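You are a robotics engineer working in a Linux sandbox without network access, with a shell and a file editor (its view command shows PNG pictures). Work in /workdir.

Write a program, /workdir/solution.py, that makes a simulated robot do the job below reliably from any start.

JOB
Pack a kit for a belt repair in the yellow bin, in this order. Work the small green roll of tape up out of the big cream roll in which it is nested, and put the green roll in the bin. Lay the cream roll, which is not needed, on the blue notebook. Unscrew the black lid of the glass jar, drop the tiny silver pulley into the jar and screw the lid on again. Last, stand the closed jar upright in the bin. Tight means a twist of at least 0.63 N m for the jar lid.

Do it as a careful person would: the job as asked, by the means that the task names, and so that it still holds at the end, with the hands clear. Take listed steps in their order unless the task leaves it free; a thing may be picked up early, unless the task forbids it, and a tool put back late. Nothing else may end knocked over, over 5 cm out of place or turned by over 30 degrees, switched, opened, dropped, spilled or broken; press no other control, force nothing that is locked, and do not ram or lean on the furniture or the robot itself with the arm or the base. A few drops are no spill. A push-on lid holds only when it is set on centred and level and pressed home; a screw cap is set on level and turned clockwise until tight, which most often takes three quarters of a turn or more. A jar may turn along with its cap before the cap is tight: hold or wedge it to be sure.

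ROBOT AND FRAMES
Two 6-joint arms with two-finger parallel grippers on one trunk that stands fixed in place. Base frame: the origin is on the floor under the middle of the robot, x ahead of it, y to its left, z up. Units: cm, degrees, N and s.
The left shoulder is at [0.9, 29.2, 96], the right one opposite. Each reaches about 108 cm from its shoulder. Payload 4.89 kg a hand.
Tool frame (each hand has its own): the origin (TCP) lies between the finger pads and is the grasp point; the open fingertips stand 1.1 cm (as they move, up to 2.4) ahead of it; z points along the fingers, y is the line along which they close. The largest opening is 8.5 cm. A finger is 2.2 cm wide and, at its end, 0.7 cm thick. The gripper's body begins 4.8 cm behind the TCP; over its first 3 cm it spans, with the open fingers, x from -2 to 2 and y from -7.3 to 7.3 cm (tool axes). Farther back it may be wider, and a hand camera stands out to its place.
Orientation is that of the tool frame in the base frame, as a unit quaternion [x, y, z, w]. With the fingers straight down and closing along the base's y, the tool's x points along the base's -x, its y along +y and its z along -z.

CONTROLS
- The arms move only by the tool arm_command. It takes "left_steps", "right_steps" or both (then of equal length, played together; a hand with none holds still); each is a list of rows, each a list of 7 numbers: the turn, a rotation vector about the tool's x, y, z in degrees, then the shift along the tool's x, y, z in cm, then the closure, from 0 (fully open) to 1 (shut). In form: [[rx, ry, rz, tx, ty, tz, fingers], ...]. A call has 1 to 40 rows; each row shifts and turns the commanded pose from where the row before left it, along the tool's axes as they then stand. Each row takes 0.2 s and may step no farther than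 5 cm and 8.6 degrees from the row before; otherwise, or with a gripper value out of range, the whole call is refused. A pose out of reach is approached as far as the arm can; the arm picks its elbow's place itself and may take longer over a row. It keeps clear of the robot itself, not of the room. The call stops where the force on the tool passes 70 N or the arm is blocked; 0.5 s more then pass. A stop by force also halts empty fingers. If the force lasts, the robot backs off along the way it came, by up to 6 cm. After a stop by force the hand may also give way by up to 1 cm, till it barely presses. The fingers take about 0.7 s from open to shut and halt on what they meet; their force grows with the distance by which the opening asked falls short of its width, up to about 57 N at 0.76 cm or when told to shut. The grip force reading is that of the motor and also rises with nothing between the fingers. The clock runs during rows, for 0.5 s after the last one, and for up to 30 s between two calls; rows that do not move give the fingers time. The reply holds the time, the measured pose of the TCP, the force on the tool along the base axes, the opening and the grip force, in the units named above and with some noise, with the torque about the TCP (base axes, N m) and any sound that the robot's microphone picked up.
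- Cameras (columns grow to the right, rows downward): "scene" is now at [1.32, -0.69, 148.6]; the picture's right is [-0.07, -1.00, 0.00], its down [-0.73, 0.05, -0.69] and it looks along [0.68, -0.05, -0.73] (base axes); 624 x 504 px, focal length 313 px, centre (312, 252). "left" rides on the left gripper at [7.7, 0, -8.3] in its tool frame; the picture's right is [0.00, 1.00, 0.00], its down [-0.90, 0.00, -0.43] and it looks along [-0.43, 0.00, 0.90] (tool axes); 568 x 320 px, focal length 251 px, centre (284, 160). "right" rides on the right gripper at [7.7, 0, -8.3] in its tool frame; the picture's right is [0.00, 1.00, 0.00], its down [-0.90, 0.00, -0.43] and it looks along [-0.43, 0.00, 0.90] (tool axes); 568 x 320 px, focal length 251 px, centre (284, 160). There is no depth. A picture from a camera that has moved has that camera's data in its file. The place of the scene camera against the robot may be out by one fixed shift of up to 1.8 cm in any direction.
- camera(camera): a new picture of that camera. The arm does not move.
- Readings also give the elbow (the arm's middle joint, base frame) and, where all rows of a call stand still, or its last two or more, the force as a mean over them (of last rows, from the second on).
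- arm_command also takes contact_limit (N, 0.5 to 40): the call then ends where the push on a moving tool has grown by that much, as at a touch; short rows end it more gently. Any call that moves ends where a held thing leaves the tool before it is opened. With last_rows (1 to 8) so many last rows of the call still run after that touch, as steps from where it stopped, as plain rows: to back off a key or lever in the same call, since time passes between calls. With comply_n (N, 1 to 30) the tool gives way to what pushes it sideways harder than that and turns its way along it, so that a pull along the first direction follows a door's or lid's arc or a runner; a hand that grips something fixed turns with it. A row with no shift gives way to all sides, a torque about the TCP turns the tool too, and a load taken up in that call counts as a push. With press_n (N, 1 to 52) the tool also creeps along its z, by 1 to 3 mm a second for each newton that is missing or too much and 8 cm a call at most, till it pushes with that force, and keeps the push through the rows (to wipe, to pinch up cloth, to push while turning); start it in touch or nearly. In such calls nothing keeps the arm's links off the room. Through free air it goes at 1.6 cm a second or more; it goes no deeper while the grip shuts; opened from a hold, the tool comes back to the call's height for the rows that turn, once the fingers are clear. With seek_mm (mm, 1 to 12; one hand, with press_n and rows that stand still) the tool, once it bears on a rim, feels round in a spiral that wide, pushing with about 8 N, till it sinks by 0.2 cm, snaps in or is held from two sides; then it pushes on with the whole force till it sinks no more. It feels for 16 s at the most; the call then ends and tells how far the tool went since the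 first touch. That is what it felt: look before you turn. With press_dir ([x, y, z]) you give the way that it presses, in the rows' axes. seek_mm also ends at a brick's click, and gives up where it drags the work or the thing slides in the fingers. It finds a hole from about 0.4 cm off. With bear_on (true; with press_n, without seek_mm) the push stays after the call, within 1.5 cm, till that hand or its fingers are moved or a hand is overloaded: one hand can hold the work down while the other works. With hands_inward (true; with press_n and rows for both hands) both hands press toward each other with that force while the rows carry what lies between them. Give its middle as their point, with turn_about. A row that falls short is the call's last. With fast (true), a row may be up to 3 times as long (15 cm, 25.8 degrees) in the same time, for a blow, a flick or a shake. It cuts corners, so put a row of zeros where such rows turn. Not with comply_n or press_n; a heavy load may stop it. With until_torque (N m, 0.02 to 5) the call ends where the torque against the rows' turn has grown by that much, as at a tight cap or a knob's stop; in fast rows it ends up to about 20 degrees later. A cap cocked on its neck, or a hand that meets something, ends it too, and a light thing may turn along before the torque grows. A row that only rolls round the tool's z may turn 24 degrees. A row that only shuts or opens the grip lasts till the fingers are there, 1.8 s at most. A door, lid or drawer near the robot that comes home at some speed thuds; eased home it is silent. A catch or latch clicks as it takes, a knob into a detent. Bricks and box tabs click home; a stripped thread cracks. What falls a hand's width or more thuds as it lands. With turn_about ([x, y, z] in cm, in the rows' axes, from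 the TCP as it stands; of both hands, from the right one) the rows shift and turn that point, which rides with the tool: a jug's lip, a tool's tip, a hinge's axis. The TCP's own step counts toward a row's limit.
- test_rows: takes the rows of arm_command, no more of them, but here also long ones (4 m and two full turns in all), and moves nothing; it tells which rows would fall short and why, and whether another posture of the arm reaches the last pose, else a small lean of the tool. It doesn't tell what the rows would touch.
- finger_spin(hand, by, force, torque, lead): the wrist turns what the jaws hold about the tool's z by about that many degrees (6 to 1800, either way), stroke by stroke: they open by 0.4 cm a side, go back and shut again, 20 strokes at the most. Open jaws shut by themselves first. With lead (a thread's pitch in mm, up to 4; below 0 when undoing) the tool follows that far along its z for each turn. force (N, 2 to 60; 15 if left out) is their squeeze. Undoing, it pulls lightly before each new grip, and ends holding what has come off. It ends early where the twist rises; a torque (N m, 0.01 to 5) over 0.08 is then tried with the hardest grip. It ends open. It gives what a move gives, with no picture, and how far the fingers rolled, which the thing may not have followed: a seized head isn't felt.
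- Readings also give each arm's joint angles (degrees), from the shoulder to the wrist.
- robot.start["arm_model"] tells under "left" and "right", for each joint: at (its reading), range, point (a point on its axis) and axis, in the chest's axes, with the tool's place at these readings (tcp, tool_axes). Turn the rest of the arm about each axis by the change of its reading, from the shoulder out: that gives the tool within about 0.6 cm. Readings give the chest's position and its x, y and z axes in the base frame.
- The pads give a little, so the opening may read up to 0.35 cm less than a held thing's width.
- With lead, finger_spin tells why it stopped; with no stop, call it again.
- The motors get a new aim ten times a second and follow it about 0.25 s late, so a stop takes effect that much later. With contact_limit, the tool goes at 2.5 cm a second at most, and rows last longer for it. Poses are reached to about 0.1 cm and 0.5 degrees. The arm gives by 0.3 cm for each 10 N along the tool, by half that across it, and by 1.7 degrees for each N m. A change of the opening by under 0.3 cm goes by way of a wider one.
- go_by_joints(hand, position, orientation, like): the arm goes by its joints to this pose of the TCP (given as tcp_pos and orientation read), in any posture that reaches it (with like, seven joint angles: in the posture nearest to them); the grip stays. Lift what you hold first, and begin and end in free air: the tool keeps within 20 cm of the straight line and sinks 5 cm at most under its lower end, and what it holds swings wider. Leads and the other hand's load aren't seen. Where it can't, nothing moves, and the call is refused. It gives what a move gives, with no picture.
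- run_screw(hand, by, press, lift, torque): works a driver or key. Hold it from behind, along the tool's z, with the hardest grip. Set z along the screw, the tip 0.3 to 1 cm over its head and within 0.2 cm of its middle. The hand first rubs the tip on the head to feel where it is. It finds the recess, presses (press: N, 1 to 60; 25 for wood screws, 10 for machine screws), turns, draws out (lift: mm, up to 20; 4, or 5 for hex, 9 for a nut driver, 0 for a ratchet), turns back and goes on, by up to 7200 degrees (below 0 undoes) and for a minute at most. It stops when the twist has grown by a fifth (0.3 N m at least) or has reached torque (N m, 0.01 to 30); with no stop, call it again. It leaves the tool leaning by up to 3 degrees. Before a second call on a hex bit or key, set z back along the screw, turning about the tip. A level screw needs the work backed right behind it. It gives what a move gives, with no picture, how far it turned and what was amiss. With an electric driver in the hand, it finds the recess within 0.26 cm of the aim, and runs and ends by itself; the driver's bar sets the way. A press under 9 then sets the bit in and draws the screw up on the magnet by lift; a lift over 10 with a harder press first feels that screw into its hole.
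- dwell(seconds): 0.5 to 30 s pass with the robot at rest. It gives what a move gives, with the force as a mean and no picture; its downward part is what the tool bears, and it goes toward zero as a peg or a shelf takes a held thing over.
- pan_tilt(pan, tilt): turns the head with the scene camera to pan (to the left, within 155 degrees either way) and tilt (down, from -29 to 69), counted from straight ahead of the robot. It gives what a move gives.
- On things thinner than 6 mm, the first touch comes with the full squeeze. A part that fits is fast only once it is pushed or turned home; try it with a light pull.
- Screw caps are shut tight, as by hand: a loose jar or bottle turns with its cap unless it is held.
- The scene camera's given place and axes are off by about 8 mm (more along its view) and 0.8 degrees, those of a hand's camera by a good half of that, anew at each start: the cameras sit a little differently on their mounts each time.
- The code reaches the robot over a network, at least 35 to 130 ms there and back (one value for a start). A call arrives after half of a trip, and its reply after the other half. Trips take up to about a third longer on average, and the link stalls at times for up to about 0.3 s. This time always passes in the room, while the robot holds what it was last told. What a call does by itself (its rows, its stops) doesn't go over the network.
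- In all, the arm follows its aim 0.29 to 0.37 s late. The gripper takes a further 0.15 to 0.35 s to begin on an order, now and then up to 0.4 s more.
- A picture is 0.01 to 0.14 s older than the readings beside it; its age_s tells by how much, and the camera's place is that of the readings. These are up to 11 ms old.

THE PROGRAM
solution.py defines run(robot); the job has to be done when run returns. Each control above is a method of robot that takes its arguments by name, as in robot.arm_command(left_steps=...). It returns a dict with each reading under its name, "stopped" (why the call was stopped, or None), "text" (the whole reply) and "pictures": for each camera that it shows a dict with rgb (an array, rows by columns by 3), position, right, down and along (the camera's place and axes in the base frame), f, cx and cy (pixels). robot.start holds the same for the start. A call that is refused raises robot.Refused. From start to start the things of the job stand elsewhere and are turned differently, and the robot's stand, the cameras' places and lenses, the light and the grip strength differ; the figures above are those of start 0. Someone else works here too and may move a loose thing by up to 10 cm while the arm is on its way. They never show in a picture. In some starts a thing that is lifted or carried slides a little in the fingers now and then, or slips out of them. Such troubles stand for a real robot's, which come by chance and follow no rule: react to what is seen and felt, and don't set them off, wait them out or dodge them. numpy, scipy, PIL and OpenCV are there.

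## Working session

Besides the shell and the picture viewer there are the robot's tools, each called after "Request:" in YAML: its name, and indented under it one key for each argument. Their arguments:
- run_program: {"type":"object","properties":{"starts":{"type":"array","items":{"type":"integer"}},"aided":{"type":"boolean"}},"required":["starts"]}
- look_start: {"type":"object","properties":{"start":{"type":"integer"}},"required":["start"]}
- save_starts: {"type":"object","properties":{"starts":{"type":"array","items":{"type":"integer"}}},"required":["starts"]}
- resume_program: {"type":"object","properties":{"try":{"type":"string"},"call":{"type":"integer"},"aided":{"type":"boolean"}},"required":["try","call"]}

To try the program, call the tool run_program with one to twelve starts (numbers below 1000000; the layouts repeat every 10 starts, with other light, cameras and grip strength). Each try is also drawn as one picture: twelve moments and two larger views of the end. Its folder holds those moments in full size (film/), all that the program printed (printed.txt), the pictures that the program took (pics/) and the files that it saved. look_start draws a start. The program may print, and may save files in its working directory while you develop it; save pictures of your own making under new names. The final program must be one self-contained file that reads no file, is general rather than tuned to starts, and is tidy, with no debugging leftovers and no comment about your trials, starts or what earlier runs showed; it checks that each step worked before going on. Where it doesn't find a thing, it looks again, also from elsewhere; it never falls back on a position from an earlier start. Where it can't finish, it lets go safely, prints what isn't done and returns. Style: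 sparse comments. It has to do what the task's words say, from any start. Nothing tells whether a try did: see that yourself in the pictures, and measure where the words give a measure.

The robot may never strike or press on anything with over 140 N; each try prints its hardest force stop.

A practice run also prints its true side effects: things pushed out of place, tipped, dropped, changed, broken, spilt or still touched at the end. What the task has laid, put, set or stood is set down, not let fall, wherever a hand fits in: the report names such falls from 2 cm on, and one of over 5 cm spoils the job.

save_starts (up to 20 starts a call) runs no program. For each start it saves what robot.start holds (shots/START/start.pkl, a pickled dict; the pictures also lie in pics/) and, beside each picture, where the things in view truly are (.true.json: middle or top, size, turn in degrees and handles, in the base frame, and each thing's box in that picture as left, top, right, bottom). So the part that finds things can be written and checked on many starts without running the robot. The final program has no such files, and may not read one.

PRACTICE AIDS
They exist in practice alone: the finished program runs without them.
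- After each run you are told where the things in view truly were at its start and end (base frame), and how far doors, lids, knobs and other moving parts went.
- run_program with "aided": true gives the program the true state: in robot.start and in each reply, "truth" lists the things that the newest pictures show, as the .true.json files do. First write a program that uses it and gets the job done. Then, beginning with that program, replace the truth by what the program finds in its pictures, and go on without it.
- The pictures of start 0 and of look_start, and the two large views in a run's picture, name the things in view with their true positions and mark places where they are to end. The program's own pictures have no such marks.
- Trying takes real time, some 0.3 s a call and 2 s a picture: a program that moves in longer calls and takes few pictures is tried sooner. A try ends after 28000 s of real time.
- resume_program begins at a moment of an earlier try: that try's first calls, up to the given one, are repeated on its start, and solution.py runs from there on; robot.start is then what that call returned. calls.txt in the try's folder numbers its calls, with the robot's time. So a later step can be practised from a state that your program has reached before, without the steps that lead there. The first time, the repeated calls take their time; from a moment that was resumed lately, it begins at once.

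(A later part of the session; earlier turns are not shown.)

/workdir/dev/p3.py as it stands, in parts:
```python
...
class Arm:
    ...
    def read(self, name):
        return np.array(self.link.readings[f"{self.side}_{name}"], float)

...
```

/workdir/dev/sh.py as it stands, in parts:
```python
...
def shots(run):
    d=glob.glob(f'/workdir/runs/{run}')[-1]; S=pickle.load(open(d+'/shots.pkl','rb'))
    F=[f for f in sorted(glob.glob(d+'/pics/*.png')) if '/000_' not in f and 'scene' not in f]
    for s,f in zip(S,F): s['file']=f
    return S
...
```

```bash
cd /workdir/dev; sed -n 331,800p p4.py
```

```text
        blocks = self.work.blocks(GRIPS[arm.load].thing) + ([self.work.outline(target, 10)] if target else [])
        body = np.vstack([hand_points(arm.opening), arm.load_points()])
        route, heights = arm.route(goal._replace(place=point(goal.place, arm.place[2])), 1.5), []
        for pose, axes in route:
            points = point(pose.place, 0) + body @ axes.T
            tops = [np.where(block.gap(points) < 1.5, block.top, MAT) for block in blocks if block.top < 120]
            heights.append((np.max(tops, 0) + least - points[:, 2]).max())
        heights = np.maximum(heights, goal.place[2] + 1.2)
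        split = max(np.argmax(heights > heights.max() - 3) - 1, 0)
        for first, last in ((0, split), (split, len(route))) if split > 5 else ((0, len(route)),):
            arm.rise(heights[first:last].max())
            end = route[last - 1][0]
            arm.move(end._replace(place=point(end.place, max(arm.place[2], heights[first:last].max()))), 2.5)

    def plan_grip(self, kind, arms, goal=None):
        plan = self.work.plan_grip(arms, kind, goal)
        if plan is None:
            raise Trouble(f"no way to take the {GRIPS[kind].thing}")
        return plan

    def close_in(self, arm, pose, opening):
        arm.loose = opening
        if opening < OPEN:
            arm.fingers(opening)
        arm.feel_to(lifted(pose, 2.5))
        arm.settle(lifted(pose, 2.5))
        arm.move(pose, 0.3, contact_limit=6)

    def take(self, kind, arms, goal=None):
        """Grips a thing after a last look at it from just above."""
        work, grip = self.work, GRIPS[kind]
        for _ in range(3):
            arm, pose, offset = self.plan_grip(kind, arms, goal)
            self.travel(arm, lifted(pose, 7))
            before = work.at[grip.thing]
            if work.note(grip.thing, self.look(arm), before):
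                break
            if distance(before, self.locate(grip.thing, [arm])) < 0.3:
                self.travel(arm, lifted(pose, 7))
                break
        else:
            raise Trouble(f"the {grip.thing} keeps moving")
        self.close_in(arm, pose._replace(place=pose.place + work.at[grip.thing] - before), grip.opening)
        arm.fingers(grip.squeeze)
        arm.load, arm.foot_at, arm.held_lean = kind, offset, pose.lean
        if not arm.holds(kind):
            raise Trouble(f"the fingers missed the {grip.thing}")
        del work.at[grip.thing]
        return arm

    def set_down(self, arm, goal, slack=1.6):
        name = GRIPS[arm.load].thing
        if arm.touch_down(goal) > slack:
            raise Trouble(f"something is under the {name}")
        foot = arm.foot
        self.work.at[name] = point(foot, self.work.ground(foot))
        self.slipped.discard(name)
        self.withdraw(arm)

    def may_stay(self, name):
        """What has slipped into its place is taken up and set down properly, as long as that seems possible."""
        return name not in self.slipped or self.failures > 4

    def withdraw(self, arm):
        arm.let_go()
        arm.rise(CLEAR, 2.5)
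        if arm.loose < OPEN:
            arm.loose = OPEN
            arm.fingers(OPEN)

    def put_down(self, arm, spots, merit=0.0, yaws=range(0, 360, 10)):
        goal = self.work.plan_load(arm, spots, merit, yaws=yaws)
        self.carry(arm, goal)
        self.set_down(arm, goal, 3.5 if self.failures < 3 else np.inf)

    def put_aside(self, arm, near, yaws=range(0, 360, 20)):
        self.put_down(arm, *self.work.free_spots(GRIPS[arm.load].thing, near), yaws)

    def deliver(self, arm, target, aim):
        """Carries the load to the bin or the notebook and sets it down where that is by then."""
        for _ in range(3):
            self.carry(arm, aim(), target)
            if self.watch(target, arm) < 1.5:
                goal = aim(yaws=[arm.pose.yaw + d for d in (-4, -2, 0, 2, 4)])
                self.carry(arm, goal)
                return self.set_down(arm, goal)
        raise Trouble(f"the {target} keeps moving")

    def put_in_bin(self, arm, lengthwise):
        work, name = self.work, arm.load

        def aim(yaws=None):
            places = lattice(lengthwise, np.arange(-2, 2.1, 0.5), (BIN_FLOOR,))
            spots = work.at["bin"] + places @ turn([0, 0, work.angle["bin"]]).T
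            merit = 0.15 * np.abs(places[:, 0]) * (name == "green") - 0.1 * np.abs(places[:, 1])
            return work.plan_load(arm, spots, merit, yaws=yaws or work.angle["bin"] + np.arange(0, 360, 30))

        self.deliver(arm, "bin", aim)
        if not work.lies_on("bin", self.locate(name, [arm])):
            raise Trouble(f"the {name} is not in the bin")

    # The jar

    def locate_jar(self, arm):
        """Finds the jar, and stands it up if it has fallen over."""
        self.release_jar()
        last_seen = self.work.at.pop("fallen jar", None)
        if last_seen is not None:
            self.work.at["jar"] = last_seen
        try:
            return self.locate("jar", [arm])
        except Trouble:
            self.stand_jar_up()
            return self.locate("jar", [arm])

    def stand_jar_up(self):
        """Takes the lying jar by its lid with a slanted hand, and slants the hand the other way."""
        work = self.work
        work.at["fallen jar"] = work.at.pop("jar")
        self.locate("fallen jar")
        if not work.plan_grip(self.arms, "slant"):
            self.make_room_for_slant()
        arm = self.take("slant", self.arms)
        base = arm.foot + UP * RADIUS["jar"] - heading(arm.pose.yaw) * HEIGHT["jar"] / 2
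        arm.load, arm.foot_at, arm.held_lean = "cap", arm.axes.T @ (base - arm.place), -arm.held_lean
        self.put_aside(arm, arm.place, arm.pose.yaw + np.arange(-60, 61, 20))

    def make_room_for_slant(self):
        work, (spots, merit) = self.work, self.work.free_spots("fallen jar", self.middle())
        plan = work.plan(ways_to_grip(self.arms, "slant"), spots, hand_points(OPEN), work.blocks("fallen jar"),
                         merit, (60, 90, 120, 240, 270, 300))
        if plan is None:
            raise Trouble("no room to stand the jar up")
        _, pose, offset = plan
        arm = self.take("flank", self.arms)
        spot = pose.place + attitude(pose.yaw, pose.lean) @ offset
        self.put_down(arm, spot, yaws=[pose.yaw + arm.pose.yaw - work.angle["fallen jar"]])
        self.locate("fallen jar")

    def hold_jar(self):
        """The right hand takes hold of the jar from the side, where need be after the jar is moved."""
        work, left, right = self.work, self.left, self.right
        if self.holding:
            return
        self.locate_jar(left)
        pose = work.plan_hold(right)
        if distance(pose.place, work.at["jar"]) > 0:
            self.put_down(self.take("jar", self.arms), point(pose.place, MAT))
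        self.park(left)
        self.park(right)
        before, back = work.at["jar"], 7.5 * heading(pose.yaw)
        pose = pose._replace(place=point(before + back, HOLD_Z))
        right.parked, self.sideways = False, True
        right.swing(lifted(pose, 26), SIDEWAYS_JOINTS)
        right.move(lifted(pose, 12))
        if distance(before, self.locate("jar", [left])) > 1.5:
            raise Trouble("the jar has been moved")
        self.travel(*self.viewpoint([left], work.at["jar"], 30, [5], (-20, 0, 20)))
        work.holder = pose._replace(place=point(work.at["jar"], HOLD_Z))
        right.feel_to(pose._replace(place=work.holder.place + back))
        if not work.note("jar", self.look(left), work.at["jar"]):
            raise Trouble("the jar has been moved")
        work.holder = pose = pose._replace(place=point(work.at["jar"], HOLD_Z))
        right.feel_to(pose._replace(place=pose.place + 0.75 * back))
        right.settle(pose._replace(place=pose.place + 0.75 * back))
        right.move(pose, 0.4, contact_limit=4)
        right.fingers(0)
        if not right.holds("jar"):
            raise Trouble("the fingers missed the jar")
        work.note("jar", self.look(left), work.at["jar"])
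        across = right.axes[:, 1] * [1, 1, 0]
        work.at["jar"] = work.at["jar"] + across * (across @ (right.place - work.at["jar"]))
        self.holding = True

    def release_jar(self):
        if not self.sideways:
            return
        right, self.holding = self.right, False
        self.park(self.left)
        right.fingers(OPEN)
        if right.place[2] < HOLD_Z + 3 and distance(right.place, self.work.holder.place) < 6.5:
            right.move(right.pose._replace(place=right.place + 7.5 * heading(right.pose.yaw)), 1.5)
        right.rise(HOLD_Z + 26)
        right.swing(self.parking(right), right.upright_joints)
        right.parked, self.sideways, self.work.holder = True, False, None

    def spin(self, by, torque):
        """Turns the lid till it is off or tight; tells how far the fingers rolled."""
        rolled = 0
        for _ in range(2):
            stopped = self.link.call("finger_spin", hand="left", by=by, force=45, torque=torque, lead=3 * by / abs(by))
            rolled += abs(self.link.readings.get("fingers rolled", 0))
            if stopped:
                break
        return rolled

    def sees_pulley_in_jar(self, arm):
        jar = self.work.at["jar"]
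        views = [view.through(circle(jar + UP * MOUTH_H, 2.6)) for view in self.look_down([arm], jar, 30)]
        return find_pulley(views, around(jar, 3), MAT + 0.4, 0.25) is not None

    # The steps of the job

    def pack_green(self):
        work, arm = self.work, self.nearest_arm("bin")
        if self.failures:
            self.locate("bin")
        green = self.locate("green", [arm])
        if work.lies_on("bin", green) and self.may_stay("green"):
            return
        if distance(green, work.at["cream"]) < 4 or not work.plan_grip([arm], "green"):
            self.put_aside(self.take("core", self.arms), self.middle())
            if distance(self.locate("green", [arm]), work.at["cream"]) < 4:
                raise Trouble("the green roll is still nested")
        self.put_in_bin(self.take("green", [arm]), (-7, -6.5, -6, 6))

    def sees_cream_on_notebook(self):
        middle = point(self.locate("cream"), MAT + HEIGHT["notebook"])
        blue, seen = plan_view(self.views, "blue", circle(middle, np.array([[1.5], [2.2], [2.9]])))
        return blue.sum() > 0.7 * seen.sum()

    def lay_cream(self):
        work = self.work
        if self.failures:
            self.locate("notebook")
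        if self.sees_cream_on_notebook() and self.may_stay("cream"):
            return
        goal = work.at["notebook"] + UP * HEIGHT["notebook"]
        if not work.plan_grip(self.arms, "cream", goal):
            self.put_aside(self.take("cream", self.arms), self.middle())
        arm = self.take("cream", self.arms, goal)

        def aim(yaws=range(0, 360, 10)):
            shifts = lattice((-1, -0.5, 0, 0.5, 1), (-1, -0.5, 0, 0.5, 1), (HEIGHT["notebook"],))
            return work.plan_load(arm, work.at["notebook"] + shifts, -distance(shifts, UP), ["notebook"], yaws)

        self.deliver(arm, "notebook", aim)
        if not self.sees_cream_on_notebook():
            raise Trouble("the cream roll does not lie on the notebook")

    def open_jar(self):
        """Takes the lid off, whether it is tight or only lies on the neck, and lays it on the mat."""
        work, left = self.work, self.left
        if not work.lid_on:
            return self.locate("lid", [left])
        self.hold_jar()
        pose = self.plan_grip("cap", [left])[1]
        self.travel(left, pose)
        self.close_in(left, pose, OPEN)
        left.fingers(0)
        if not left.holds("lid"):
            work.lid_on = "lid" not in work.at
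            raise Trouble("the fingers found no lid on the jar")
        self.spin(-720, 2.5)
        left.fingers(0)
        if left.try_move(lifted(left.pose, 1.5), 0.3, contact_limit=12) and left.holds("lid"):
            raise Trouble("the lid has not come off")
        left.load, left.foot_at, left.held_lean, work.lid_on = "lid", UP * GRIPS["lid"].height, 0, False
        work.at.pop("lid", None)
        self.put_aside(left, work.at["jar"])

    def drop_pulley(self):
        work = self.work
        if distance(work.at["pulley"], work.at["jar"]) > 5 or not self.sees_pulley_in_jar(self.left):
            if self.failures or not work.plan_grip(self.free_arms(), "pulley"):
                self.release_jar()
                self.locate("jar")
            self.locate("pulley")
            arm = self.take("pulley", self.free_arms())
            self.carry(arm, work.plan_load(arm, point(work.at["jar"], MAT + MOUTH_H - 3), skip=["jar"]), "jar")
            if not self.holding and not work.note("jar", self.look(arm), work.at["jar"]):
                raise Trouble("the jar has been moved")
            goal = work.plan_load(arm, point(work.at["jar"], MAT + MOUTH_H - 3), skip=["jar"], yaws=[arm.pose.yaw])
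            arm.feel_to(goal, 4)
            arm.loose, work.at["pulley"] = 2.3, work.at["jar"]
            self.withdraw(arm)
            if not self.sees_pulley_in_jar(arm):
                raise Trouble("the pulley is not seen in the jar")
        del work.at["pulley"]

    def close_jar(self):
        work, left = self.work, self.left
        self.hold_jar()
        if work.lid_on:
            self.open_jar()
        self.locate("lid", [left])
        self.take("lid", [left])
        goal = work.plan_load(left, point(work.at["jar"], LID_SEAT), skip=["jar"])
        self.carry(left, goal)
        if fit_rings(self.look(left, False), left.foot, RINGS["lid"], 0.3)[0] < 0.45:
            raise Trouble("the lid has slid in the fingers")
        left.settle(goal._replace(place=point(goal.place, left.place[2])))
        if left.touch_down(goal) > 0.4:
            left.play([[0] * 6] * 2, press_n=7, seek_mm=3)
        work.lid_on, work.at["lid"] = True, work.at["jar"]
        left.let_go()
        left.move(goal._replace(place=work.at["jar"] + UP * (GRIPS["cap"].height + 0.3)), 0.3, contact_limit=6)
        if self.spin(720, TIGHT) < 150:
            raise Trouble("the lid has not taken the thread")
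        left.fingers(0)
        if "torque" not in (left.play([[0, 0, 0.8, 0, 0, 0]] * 40, until_torque=TIGHT) or ""):
            raise Trouble("the lid is not tight")
        self.withdraw(left)
        if work.find("jar", self.look(self.right), work.at["jar"]) is None:
            raise Trouble("the lid does not sit low and level")
        del work.at["lid"]

    def pack_jar(self):
        self.release_jar()
        if self.failures:
            self.locate("bin")
        arm = self.nearest_arm("bin")
        if self.work.lies_on("bin", self.locate_jar(arm)) and self.may_stay("jar"):
            return
        if not self.work.plan_grip([arm], "jar"):
            self.put_aside(self.take("jar", self.arms), self.middle())
        self.put_in_bin(self.take("jar", [arm]), np.arange(-5, 5.1, 0.5))

    def stand_clear(self):
        self.release_jar()
        for arm in self.arms:
            self.park(arm)

    def recover(self):
        """Sets down what is still held and lifts the hands clear."""
        work = self.work
        for arm in self.free_arms() if work else []:
            if arm.load and arm.holds(arm.load):
                self.glance(self.look(arm))
                self.put_aside(arm, arm.place if self.failures < 2 else self.middle())
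            elif not arm.parked:
                if arm.load:
                    self.slipped.add(GRIPS[arm.load].thing)
                    work.at[GRIPS[arm.load].thing] = point(arm.foot, MAT)
                    work.lid_on |= arm.load == "lid" and distance(arm.place, work.at["jar"]) < 5
                self.withdraw(arm)

    def attempt(self, step, tries=7):
        for self.failures in range(tries):
            try:
                if self.failures:
                    self.recover()
                step()
                return True
            except Trouble as trouble:
                print(f"Trouble: {trouble}")
        return False


def run(robot):
    job = Job(robot)
    steps = [("find the worktop", job.survey),
             ("check the right camera", lambda: job.calibrate(job.right)),
             ("check the left camera", lambda: job.calibrate(job.left)),
             ("find the things", job.take_stock),
             ("put the green roll in the bin", job.pack_green),
             ("lay the cream roll on the notebook", job.lay_cream),
             ("unscrew the lid", job.open_jar),
             ("drop the pulley into the jar", job.drop_pulley),
             ("screw the lid on", job.close_jar),
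             ("stand the jar in the bin", job.pack_jar)]
    while steps and job.attempt(steps[0][1]):
        del steps[0]
    if steps:
        job.attempt(job.recover)
    if job.work and not job.attempt(job.stand_clear):
        steps.append(("take the hands away", None))
    print("Not done: " + "; ".join(name for name, _ in steps) if steps else "The kit is packed.")
```

```bash
cd /workdir; cut -c1-230 runs/024_start69/log.txt | head -110; cat dev/dbg.py | head -90
```

```text
      find cream  [62.25  3.75 96.  ]  
1 4s calibrate>look_down>travel>park l [ 31.21  32.38 136.16] F [-0.1, -1.1, -0.1] w 8.52 g 0.0  
2 6s calibrate>look_down>travel>park l [ 31.13  34.24 136.17] F [0.0, 0.3, 0.1] w 8.52 g 0.1  
3 9s calibrate>look_down>travel r [ 67.3    0.79 114.31] F [-0.1, -0.3, -0.2] w 8.55 g 0.1  
4 calibrate>look_down PIC right
      find cream  [64.5   3.75 96.  ] err [-0.1  -0.25] 
5 13s calibrate>look_down>travel r [ 61.89   0.11 123.2 ] F [1.1, 0.3, -0.3] w 8.55 g 0.1  
6 calibrate>look_down PIC right
      find cream  [64.35  4.05 96.  ] err [-0.25  0.05] 
7 15s calibrate>look_down>travel r [ 61.52  -2.73 114.84] F [-0.9, -0.8, 0.1] w 8.55 g 0.1  
8 calibrate>look_down PIC right
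      find cream  [64.5  3.9 96. ] err [-0.1 -0.1] 
9 22s calibrate>look_down>travel r [ 61.16   7.05 114.21] F [-0.3, -0.5, 0.4] w 8.55 g 0.0  
10 calibrate>look_down PIC right
      find cream  [64.65  3.9  96.  ] err [ 0.05 -0.1 ] 
11 26s calibrate>look_down>travel r [ 56.28   4.36 124.3 ] F [-0.2, -1.1, -1.1] w 8.55 g 0.0  
12 calibrate>look_down PIC right
      find cream  [64.65  4.05 96.  ] err [0.05 0.05] 
13 31s calibrate>look_down>travel>park r [ 30.98 -23.71 136.16] F [-0.9, 0.1, 0.0] w 8.55 g 0.1  
14 33s calibrate>look_down>travel>park r [ 30.73 -33.92 136.26] F [-0.4, -0.2, 0.8] w 8.55 g 0.1  
15 35s calibrate>look_down>travel l [ 31.09  32.47 136.24] F [-0.1, -0.6, 0.0] w 8.52 g 0.1  
16 40s calibrate>look_down>travel l [ 63.53  -1.63 114.12] F [-0.4, 1.0, 0.9] w 8.52 g 0.1  
17 calibrate>look_down PIC left
      find cream  [63.9  3.  96. ] err [-0.7 -1. ] !!! 
18 43s calibrate>look_down>travel l [ 61.16   3.37 123.36] F [-0.8, 0.6, -0.3] w 8.52 g 0.0  
19 calibrate>look_down PIC left
      find cream  [63.45  4.2  96.  ] err [-1.15  0.2 ] !!! 
20 45s calibrate>look_down>travel l [ 58.35   2.72 114.68] F [-0.3, 0.1, 0.0] w 8.52 g 0.1  
21 calibrate>look_down PIC left
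      find cream  [63.3   4.35 96.  ] err [-1.3   0.35] !!! 
22 52s calibrate>look_down>travel l [ 67.41   6.1  114.25] F [0.2, -0.3, -0.3] w 8.52 g 0.2  
23 calibrate>look_down PIC left
      find cream  [65.7  4.2 96. ] err [1.1 0.2] !!! 
24 56s calibrate>look_down>travel l [ 63.44   9.7  124.28] F [0.0, 0.8, 0.0] w 8.52 g 0.2  
25 calibrate>look_down PIC left
      find cream  [64.8   5.25 96.  ] err [0.2  1.25] !!! 
26 60s take_stock>look_down>travel l [ 58.67  20.23 126.32] F [0.5, -0.8, -0.1] w 8.52 g 0.1  
27 take_stock>look_down PIC left
28 62s take_stock>look_down>travel l [ 67.7   23.2  126.26] F [0.3, 0.3, 0.8] w 8.52 g 0.1  
29 take_stock>look_down PIC left
30 66s take_stock>look_down>travel>park l [ 31.21  32.38 136.22] F [0.2, 0.4, -0.6] w 8.52 g 0.0  
31 68s take_stock>look_down>travel>park l [ 31.11  34.22 136.23] F [-0.2, 0.0, -0.4] w 8.52 g 0.2  
32 70s take_stock>look_down>travel r [ 30.78 -23.66 136.14] F [-0.6, 1.0, 0.3] w 8.55 g 0.1  
33 74s take_stock>look_down>travel r [ 60.71 -11.85 126.27] F [0.5, 0.1, 0.3] w 8.55 g 0.0  
34 take_stock>look_down PIC right
35 76s take_stock>look_down>travel r [ 64.72 -14.82 126.37] F [-0.2, -1.1, 0.2] w 8.55 g 0.1  
36 take_stock>look_down PIC right
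      find bin  [ 71.25 -17.51  96.  ] err [-0.05 -0.11] 
      find notebook  [81.66  4.97 96.  ] err [ 0.16 -0.03] 
      find cream  [64.5  3.9 96. ] err [-0.1 -0.1] 
      find green  [65.1  3.9 96. ] err [-0.2 -0.1] 
      find jar  [61.12 26.8  96.  ] err [ 0.02 -0.1 ] 
      find pulley  [50.9 30.6 96. ] err [-0.1  0.1] 
37 84s pack_green>locate>look_down>travel r [ 62.22  -1.07 122.31] F [0.8, 0.2, -0.4] w 8.55 g 0.0  
38 pack_green>locate>look_down PIC right
      find bin  [ 71.26 -17.66  96.  ] err [-0.04 -0.26] 
      find notebook  [81.66  4.72 96.  ] err [ 0.16 -0.28] 
      find cream  [64.5  3.9 96. ] err [-0.1 -0.1] 
      find jar  None  [61.1, 26.9, 100.9]
      find green  [65.1  3.9 96. ] err [-0.2 -0.1] 
39 91s pack_green>take>travel r [ 64.83   3.69 113.09] F [1.0, 0.0, 0.5] w 8.55 g 0.1  
40 pack_green>take PIC right
      find green near [65.15  3.9  96.  ] err [-0.15 -0.1 ] 
41 93s pack_green>take>close_in>fingers r [ 64.84   3.67 113.09] F [-0.1, -0.1, -1.7] w 0.0 g 47.9  
42 99s pack_green>take>close_in>feel_to r [ 64.88   3.78 101.51] F [0.0, 0.7, -0.3] w 0.0 g 47.8  
43 102s pack_green>take>close_in r [65.    3.81 99.04] F [0.5, -0.4, -0.2] w 0.0 g 48.0  
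44 103s pack_green>take>fingers r [64.96  3.81 99.1 ] F [0.6, 0.4, 2.0] w 1.84 g 0.1  
45 106s pack_green>put_aside>put_down>carry>rise r [ 65.03   3.81 104.  ] F [-0.3, 0.1, 0.1] w 1.84 g 0.2  
46 109s pack_green>put_aside>put_down>carry r [ 51.81   3.28 103.93] F [-0.3, 0.0, -0.3] w 1.84 g 0.1  
47 111s pack_green>put_aside>put_down>set_down>touch_down r [ 51.81   3.33 100.03] F [-0.1, -0.5, 0.4] w 1.84 g 0.0  
48 114s pack_green>put_aside>put_down>set_down>touch_down r [51.75  3.27 99.09] F [0.2, -0.3, 1.7] w 1.84 g 0.0 stopped in row 12 (right hand): touch 
49 116s pack_green>put_aside>put_down>set_down>withdraw>let_go>fingers r [51.71  3.25 99.08] F [0.5, 0.1, -0.2] w 0.01 g 42.2  
50 119s pack_green>put_aside>put_down>set_down>withdraw>rise r [ 51.79   3.25 113.15] F [0.0, -0.4, -0.5] w 0.01 g 42.8  
51 121s pack_green>put_aside>put_down>set_down>withdraw>fingers r [ 51.8    3.19 113.13] F [-0.3, 0.1, 0.0] w 8.52 g 0.1  
52 125s pack_green>locate>look_down>travel r [ 54.86  -1.59 122.14] F [0.1, -0.2, 0.4] w 8.52 g 0.2  
53 pack_green>locate>look_down PIC right
      find bin  [ 72.5  -17.46  96.  ] err [ 1.2  -0.06] !!! 
      find notebook  [81.21  4.97 96.  ] err [-0.29 -0.03] 
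      find cream  [64.5  3.9 96. ] err [-0.1 -0.1] 
      find jar  None  [61.1, 26.9, 100.9]
      find green  [52.05  3.3  96.  ] err [ 0.05 -0.2 ] 
54 129s pack_green>take>travel r [ 52.     1.32 113.12] F [-0.1, 0.4, -0.2] w 8.52 g 0.0  
55 pack_green>take PIC right
      find green near [51.95  3.3  96.  ] err [-0.05 -0.2 ] 
56 131s pack_green>take>close_in>fingers r [ 52.     1.31 113.12] F [0.0, -0.8, 0.1] w 3.23 g 0.0  
57 137s pack_green>take>close_in>feel_to r [ 52.02   1.25 101.28] F [0.2, -0.2, -0.4] w 3.23 g 0.1  
58 140s pack_green>take>close_in r [52.03  1.2  98.74] F [-0.2, 0.1, 0.4] w 3.23 g 0.0  
59 141s pack_green>take>fingers r [52.03  1.2  98.75] F [0.5, -0.7, 0.3] w 1.66 g 59.8  
60 145s pack_green>put_in_bin>deliver>carry>rise r [ 52.07   1.15 113.84] F [-0.5, -0.2, 0.2] w 1.66 g 59.9  
61 149s pack_green>put_in_bin>deliver>carry r [ 65.22 -17.22 113.85] F [-0.6, 0.0, 0.6] w 0.02 g 48.3 stopped in row 17 (right hand): the held thing left the tool {'heard': 'thud'}
TROUBLE the green left the fingers
62 151s recover>withdraw>let_go>fingers r [ 65.23 -17.27 113.83] F [-0.3, 0.9, -0.2] w 3.26 g 0.1  
63 152s recover>withdraw>fingers r [ 65.24 -17.27 113.83] F [0.6, 0.6, -0.2] w 8.54 g 0.0  
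64 157s pack_green>locate>look_down>travel r [ 66.16 -14.61 122.35] F [0.6, -0.4, 0.9] w 8.54 g 0.2  
65 pack_green>locate>look_down PIC right
      find notebook  [81.21  4.72 96.  ] err [-0.29 -0.28] 
      find cream  [64.5  3.9 96. ] err [-0.1 -0.1] 
      find jar  None  [61.1, 26.9, 100.9]
      find bin  [ 71.41 -17.6   96.  ] err [ 0.11 -0.2 ] 
66 165s pack_green>locate>look_down>travel r [ 66.34 -21.49 122.32] F [-0.1, -0.2, -0.4] w 8.54 g 0.0  
67 pack_green>locate>look_down PIC right
      find bin  [ 71.15 -17.51  96.  ] err [-0.15 -0.11] 
      find notebook  [80.98  4.72 96.  ] err [-0.52 -0.28] 
      find cream  None  [64.6, 4.0, 97.2]
      find jar  None  [61.1, 26.9, 100.9]
      find green  None  [51.0, -7.7, 96.9]
68 172s pack_green>locate>look_down>travel r [ 60.47 -11.44 122.25] F [-0.2, -0.7, -0.5] w 8.54 g 0.1  
69 pack_green>locate>look_down PIC right
      find bin  [ 71.25 -17.51  96.  ] err [-0.05 -0.11] 
      find notebook  [80.96  4.72 96.  ] err [-0.54 -0.28] 


# ---- development logging
import pickle as _pk, sys as _sys, traceback as _tb
np.set_printoptions(precision=2, suppress=True, linewidth=200)
_log = open('log.txt', 'w'); _T = {}; _N = [0]; _shots = []
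_NAMES = dict(green='insulating tape', cream='masking tape', jar='wash jar', lid='jar lid', pulley='belt pulley', bin='parts bin', notebook='notebook'); _NAMES['fallen jar']='wash jar'
def _say(*a): print(*a, file=_log, flush=True)
def _where(): return '>'.join(f.name for f in _tb.extract_stack()[:-2] if f.filename.endswith('solution.py') and f.name not in ('run', 'attempt', '<lambda>', 'play', 'move', '_l', 'look', 'try_move', 'viewpoint', '<listcomp>'))
_call = Link.call
def _c(self, name, **k):
    _N[0] += 1
    try: r = _call(self, name, **k)
    except Trouble as e: _say(_N[0], _where(), 'REFUSED', e); raise
    R = self.readings; s = k.get('hand') or ('left' if 'left_steps' in k else 'right')
    _T.update({t['name']: t for t in R.get('truth', [])})
    extra = {q: v for q, v in R.items() if q not in self.robot.start and 'allow' not in q and 'mean' not in q and q != 'truth'}
    _say(_N[0], '%.0fs' % R['clock'], _where(), s[0], np.array(R[s + '_tcp_pos']), 'F', R[s + '_ft_force'], 'w', R[s + '_opening'], 'g', R[s + '_finger_force'], (r or '').split(';')[0].replace('the force on the tool changed by as much as was asked', 'touch'), {q: v for q, v in extra.items() if not q.startswith('stopped')} or '')
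    return r
Link.call = _c
def _p(self, camera):
    _N[0] += 1; r = self.robot.camera(camera=camera); _T.update({t['name']: t for t in r.get('truth', [])})
    _say(_N[0], _where(), 'PIC', camera); return r['pictures'][camera]
Link.picture = _p
_look = Job.look
def _l(self, arm, *a):
    v = _look(self, arm, *a)
    if 'close_jar' in _where() and 'jar lid' in _T: _say('      lid', _T['jar lid']['centre'], _T['jar lid']['foot_top_z'], 'tilt', _T['jar lid']['tilt'], 'yaw', _T['jar lid']['yaw'], 'jar', _T['wash jar']['centre'], _T['wash jar']['yaw'])
    _shots.append(dict(n=_N[0], side=arm.side, where=_where(), mount=arm.mount, opening=arm.opening, T=dict(_T), at=dict(self.work.at) if self.work else {}, angle=dict(self.work.angle) if self.work else {}, load=arm.load, foot_at=arm.foot_at, place=arm.place, axes=arm.axes, top=self.work and self.work.top))
    _pk.dump(_shots, open('shots.pkl', 'wb')); return v
Job.look = _l
_find = Workplace.find
def _f(self, name, views, near=None):
    r = _find(self, name, views, near); t = _T.get(_NAMES[name])
    _say('      find', name, 'near' if near is not None else '', r, '' if r is None or not t else 'err %s%s' % (r[:2] - t['centre'][:2], ' !!!' if distance(r, np.array(t['centre'])) > 1 else ''), t['centre'] if t and r is None else '')
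    return r
Workplace.find = _f
_init = Trouble.__init__
def _ti(self, *a): _init(self, *a); _say('TROUBLE', *a)
Trouble.__init__ = _ti
```

View /workdir/runs/024_start69/film.png

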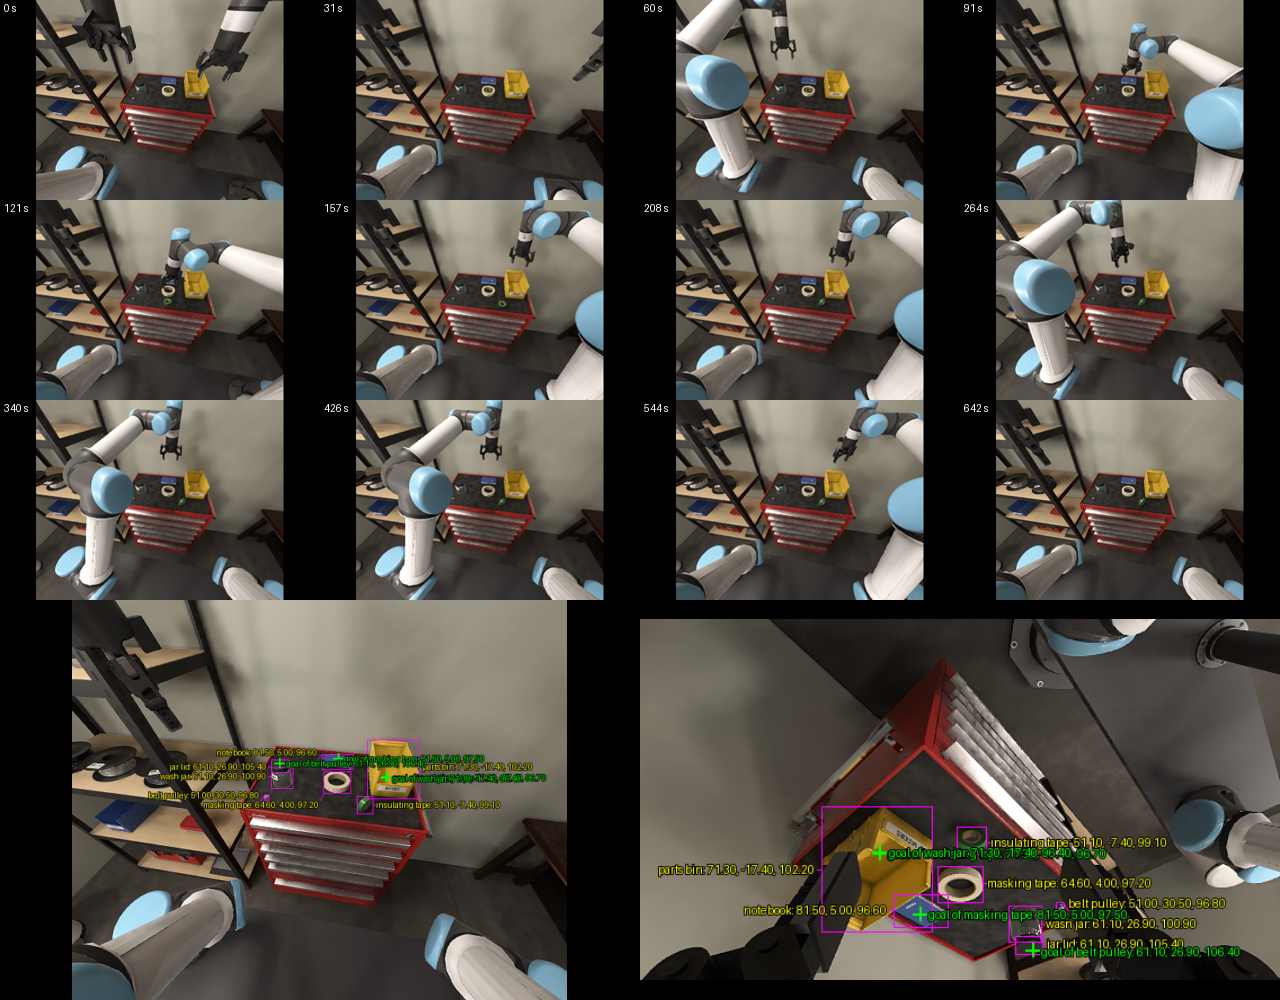

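```bash
cd /workdir; cut -c1-200 runs/024_start69/log.txt | sed -n 110,165p; ls runs/024_start69/pics | tr '\n' ' '; cat dev/sh.py
```

```text
      find notebook  [80.96  4.72 96.  ] err [-0.54 -0.28] 
      find cream  [64.65  4.05 96.  ] err [0.05 0.05] 
      find jar  None  [61.1, 26.9, 100.9]
      find green  [51.15 -7.95 96.  ] err [ 0.15 -0.25] 
70 180s pack_green>locate>look_down>travel r [ 56.17 -10.79 122.3 ] F [0.0, 0.0, -0.2] w 8.54 g 0.0  
71 pack_green>locate>look_down PIC right
      find green  [51.   -7.95 96.  ] err [ 0.   -0.25] 
72 183s pack_green>take>travel r [ 50.34  -6.11 113.02] F [-0.1, -0.4, -0.6] w 8.54 g 0.1  
73 pack_green>take PIC right
      find green near [51.  -7.9 96. ] err [-0.  -0.2] 
74 185s pack_green>take>close_in>fingers r [ 50.34  -6.11 113.02] F [0.0, -0.4, 0.3] w 3.28 g 0.2  
75 191s pack_green>take>close_in>feel_to r [ 50.27  -5.97 101.27] F [0.1, 0.8, 0.4] w 3.28 g 0.2  
76 194s pack_green>take>close_in r [50.37 -5.98 98.76] F [-1.1, 0.5, -0.7] w 3.28 g 0.1  
77 196s pack_green>take>fingers r [50.37 -5.97 98.78] F [0.9, 0.2, 0.5] w 1.8 g 59.8  
78 199s pack_green>put_in_bin>deliver>carry>rise r [ 50.36  -5.99 113.73] F [-1.1, 0.4, -0.4] w 0.0 g 48.3  {'heard': 'thud'}
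TROUBLE the green left the fingers
79 201s recover>withdraw>let_go>fingers r [ 50.36  -5.99 113.73] F [-0.5, 0.6, -0.2] w 3.3 g 0.1  
80 202s recover>withdraw>fingers r [ 50.36  -5.99 113.73] F [-0.1, -0.1, 0.4] w 8.52 g 0.0  
81 208s pack_green>locate>look_down>travel r [ 66.46 -14.5  122.43] F [0.0, 0.8, 0.4] w 8.52 g 0.0  
82 pack_green>locate>look_down PIC right
      find notebook  [81.06  4.72 96.  ] err [-0.44 -0.28] 
      find cream  [64.35  4.05 96.  ] err [-0.25  0.05] 
      find jar  None  [61.1, 26.9, 100.9]
      find bin  [ 71.41 -17.6   96.  ] err [ 0.11 -0.2 ] 
83 215s pack_green>locate>look_down>travel r [ 55.96 -10.87 122.28] F [-0.5, -0.8, -0.1] w 8.52 g 0.1  
84 pack_green>locate>look_down PIC right
      find bin  [ 72.7  -17.31  96.  ] err [1.4  0.09] !!! 
      find notebook  [81.66  4.97 96.  ] err [ 0.16 -0.03] 
      find cream  [64.5  3.9 96. ] err [-0.1 -0.1] 
      find jar  None  [61.1, 26.9, 100.9]
      find green  None  [51.1, -7.4, 99.1]
85 219s pack_green>locate>look_down>travel r [ 51.13 -13.72 122.3 ] F [-0.4, -0.1, -0.1] w 8.52 g 0.1  
86 pack_green>locate>look_down PIC right
      find bin  [ 72.89 -17.27  96.  ] err [1.59 0.13] !!! 
      find notebook  [80.96  4.77 96.  ] err [-0.54 -0.23] 
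      find cream  None  [64.6, 4.0, 97.2]
      find jar  None  [61.1, 26.9, 100.9]
      find green  None  [51.1, -7.4, 99.1]
87 226s pack_green>locate>look_down>travel>park r [ 30.66 -23.06 136.09] F [0.9, -0.3, 0.6] w 8.52 g 0.0  
88 228s pack_green>locate>look_down>travel>park r [ 30.89 -33.86 136.05] F [-0.9, 0.5, 0.6] w 8.52 g 0.0  
89 230s pack_green>locate>look_down>travel l [ 31.11  32.99 136.21] F [-0.4, 1.0, 0.9] w 8.52 g 0.0  
90 234s pack_green>locate>look_down>travel l [ 63.47  25.68 122.38] F [0.2, -0.3, -0.1] w 8.52 g 0.0  
91 pack_green>locate>look_down PIC left
      find bin  [ 70.96 -17.62  96.  ] err [-0.34 -0.22] 
      find notebook  [81.66  4.97 96.  ] err [ 0.16 -0.03] 
      find cream  [64.5  4.2 96. ] err [-0.1  0.2] 
      find jar  [61.01 26.73 96.  ] err [-0.09 -0.17] 
      find green  None  [51.1, -7.4, 99.1]
92 239s pack_green>locate>look_down>travel l [ 73.5   27.91 122.23] F [-0.5, 0.1, 0.0] w 8.52 g 0.0  
93 pack_green>locate>look_down PIC left
      find bin  None  [71.3, -17.4, 102.2]
      find notebook  [81.45  5.18 96.  ] err [-0.05  0.18] 
      find cream  [64.65  3.9  96.  ] err [ 0.05 -0.1 ] 
      find jar  [61.14 26.96 96.  ] err [0.04 0.06] 
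      find green  None  [51.1, -7.4, 99.1]
94 250s pack_green>locate>look_down>travel l [ 70.66   5.01 122.23] F [0.1, 0.1, 0.5] w 8.52 g 0.1  
000_left.json 000_left.png 000_right.json 000_right.png 000_scene.json 000_scene.png 005_right.json 005_right.png 008_right.json 008_right.png 010_right.json 010_right.png 013_right.json 013_right.png 015_right.json 015_right.png 022_left.json 022_left.png 024_left.json 024_left.png 027_left.json 027_left.png 030_left.json 030_left.png 032_left.json 032_left.png 035_left.json 035_left.png 037_left.json 037_left.png 044_right.json 044_right.png 046_right.json 046_right.png 049_right.json 049_right.png 052_right.json 052_right.png 069_right.json 069_right.png 072_right.json 072_right.png 085_right.json 085_right.png 087_right.json 087_right.png 090_right.json 090_right.png 092_right.json 092_right.png 095_right.json 095_right.png 106_right.json 106_right.png 108_right.json 108_right.png 111_right.json 111_right.png 117_left.json 117_left.png 119_left.json 119_left.png 123_left.json 123_left.png 125_left.json 125_left.png 128_left.json 128_left.png 130_left.json 130_left.png 136_right.json 136_right.png 141_right.json 141_right.png 143_right.json 143_right.png 145_right.json 145_right.png 151_left.json 151_left.png 153_left.json 153_left.png 157_left.json 157_left.png 159_left.json 159_left.png 161_left.json 161_left.png 167_right.json 167_right.png 172_right.json 172_right.png 174_right.json 174_right.png 176_right.json 176_right.png 182_left.json 182_left.png 184_left.json 184_left.png 188_left.json 188_left.png 190_left.json 190_left.png 192_left.json 192_left.png 198_right.json 198_right.png 202_right.json 202_right.png 205_right.json 205_right.png 207_right.json 207_right.png 212_left.json 212_left.png 214_left.json 214_left.png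 218_left.json 218_left.png 220_left.json 220_left.png 222_left.json 222_left.png 228_right.json 228_right.png 232_right.json 232_right.png 234_right.json 234_right.png 236_right.json 236_right.png 242_left.json 242_left.png 244_left.json 244_left.png 247_left.json 247_left.png 250_left.json 250_left.png 252_left.json 252_left.png 257_right.json 257_right.png # usage: sh.py run pattern [max] [scale] [cols] [mask]  -> montage of the program's pictures whose call path matches
exec(open('/workdir/dev/p1.py').read()+open('/workdir/dev/p2.py').read()+open('/workdir/dev/p3.py').read()+open('/workdir/dev/p4.py').read())
import pickle, glob, json, sys, re
from PIL import Image
np.set_printoptions(precision=2, suppress=True, linewidth=200)
def loadpic(f):
    p={k:(np.array(v) if isinstance(v,list) else v) for k,v in json.load(open(f[:-3]+'json')).items()}; p['rgb']=np.array(Image.open(f).convert('RGB')); return p
def shots(run):
    d=glob.glob(f'/workdir/runs/{run}')[-1]; S=pickle.load(open(d+'/shots.pkl','rb'))
    F=[f for f in sorted(glob.glob(d+'/pics/*.png')) if '/000_' not in f and 'scene' not in f]
    for s,f in zip(S,F): s['file']=f
    return S
def view(s): return View(loadpic(s['file']),s['mount'],s['opening'])
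def montage(ims,cols,scale=1):
    ims=[cv2.resize(i,None,fx=scale,fy=scale,interpolation=cv2.INTER_AREA if scale<1 else cv2.INTER_CUBIC) for i in ims]
    ims+=[0*ims[0]]*(-len(ims)%cols)
    Image.fromarray(np.vstack([np.hstack(ims[k:k+cols]) for k in range(0,len(ims),cols)])).save('/workdir/v/m.png')
if __name__=='__main__':
    a=sys.argv+[None]*5; ims=[]
    for run in a[1].split(','):
        for s in [s for s in shots(run) if re.search(a[2],'%d %s'%(s['n'],s['where']))][:int(a[3] or 6)]:
            im=(255*(loadpic(s['file'])['rgb']/255.)**.75).astype(np.uint8)
            cv2.putText(im,'%s %d %s'%(run[-3:],s['n'],s['where'][:-8][-50:]),(3,12),0,.4,(255,255,0)); ims.append(im)
    montage(ims,int(a[5] or 3),float(a[4] or 1))
```

```bash
cd /workdir; grep -h "left the fingers" runs/0{1[2-9],2[0-4]}_*/printed.txt | sort | uniq -c; ls -d runs/0{1[2-9],2[0-4]}_* | wc -l
```

```text
      2     raise Trouble(f"the {GRIPS[self.load].thing} left the fingers")
      2 <run_path>.Trouble: the jar left the fingers
      2 Trouble: the cream left the fingers
      3 Trouble: the fallen jar left the fingers
      4 Trouble: the green left the fingers
      8 Trouble: the jar left the fingers
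      1 Trouble: the pulley left the fingers
67
```

```bash
cd /workdir/dev; python3 sh.py 024_start69 '^(73|82|84|86|9[5-9]|10[0-9]) ' 9 0.9 3; python3 - <<'E'
exec(open('sh.py').read().split('if __name__')[0])
S=shots('024_start69'); print([ (s['n'],s['side'][0]) for s in S][20:]); print(S[-1]['T']['insulating tape'])
E
```

```text
[(69, 'r'), (71, 'r'), (73, 'r'), (82, 'r'), (84, 'r'), (86, 'r'), (91, 'l'), (93, 'l'), (96, 'l'), (98, 'l'), (100, 'l'), (102, 'l'), (107, 'r'), (111, 'r'), (113, 'r'), (115, 'r'), (120, 'l'), (122, 'l'), (125, 'l'), (127, 'l'), (129, 'l'), (134, 'r'), (138, 'r'), (140, 'r'), (142, 'r'), (147, 'l'), (149, 'l'), (152, 'l'), (154, 'l'), (156, 'l'), (161, 'r'), (165, 'r'), (167, 'r'), (169, 'r'), (174, 'l'), (176, 'l'), (179, 'l'), (181, 'l'), (183, 'l'), (188, 'r'), (192, 'r'), (194, 'r'), (196, 'r'), (201, 'l'), (203, 'l'), (206, 'l'), (208, 'l'), (210, 'l'), (215, 'r')]
{'name': 'insulating tape', 'centre': [51.1, -7.4, 99.1], 'size': [6.2, 6.2, 1.9], 'yaw': -42.0, 'tilt': 90, 'foot_top_z': [94.7, 103.5]}
```

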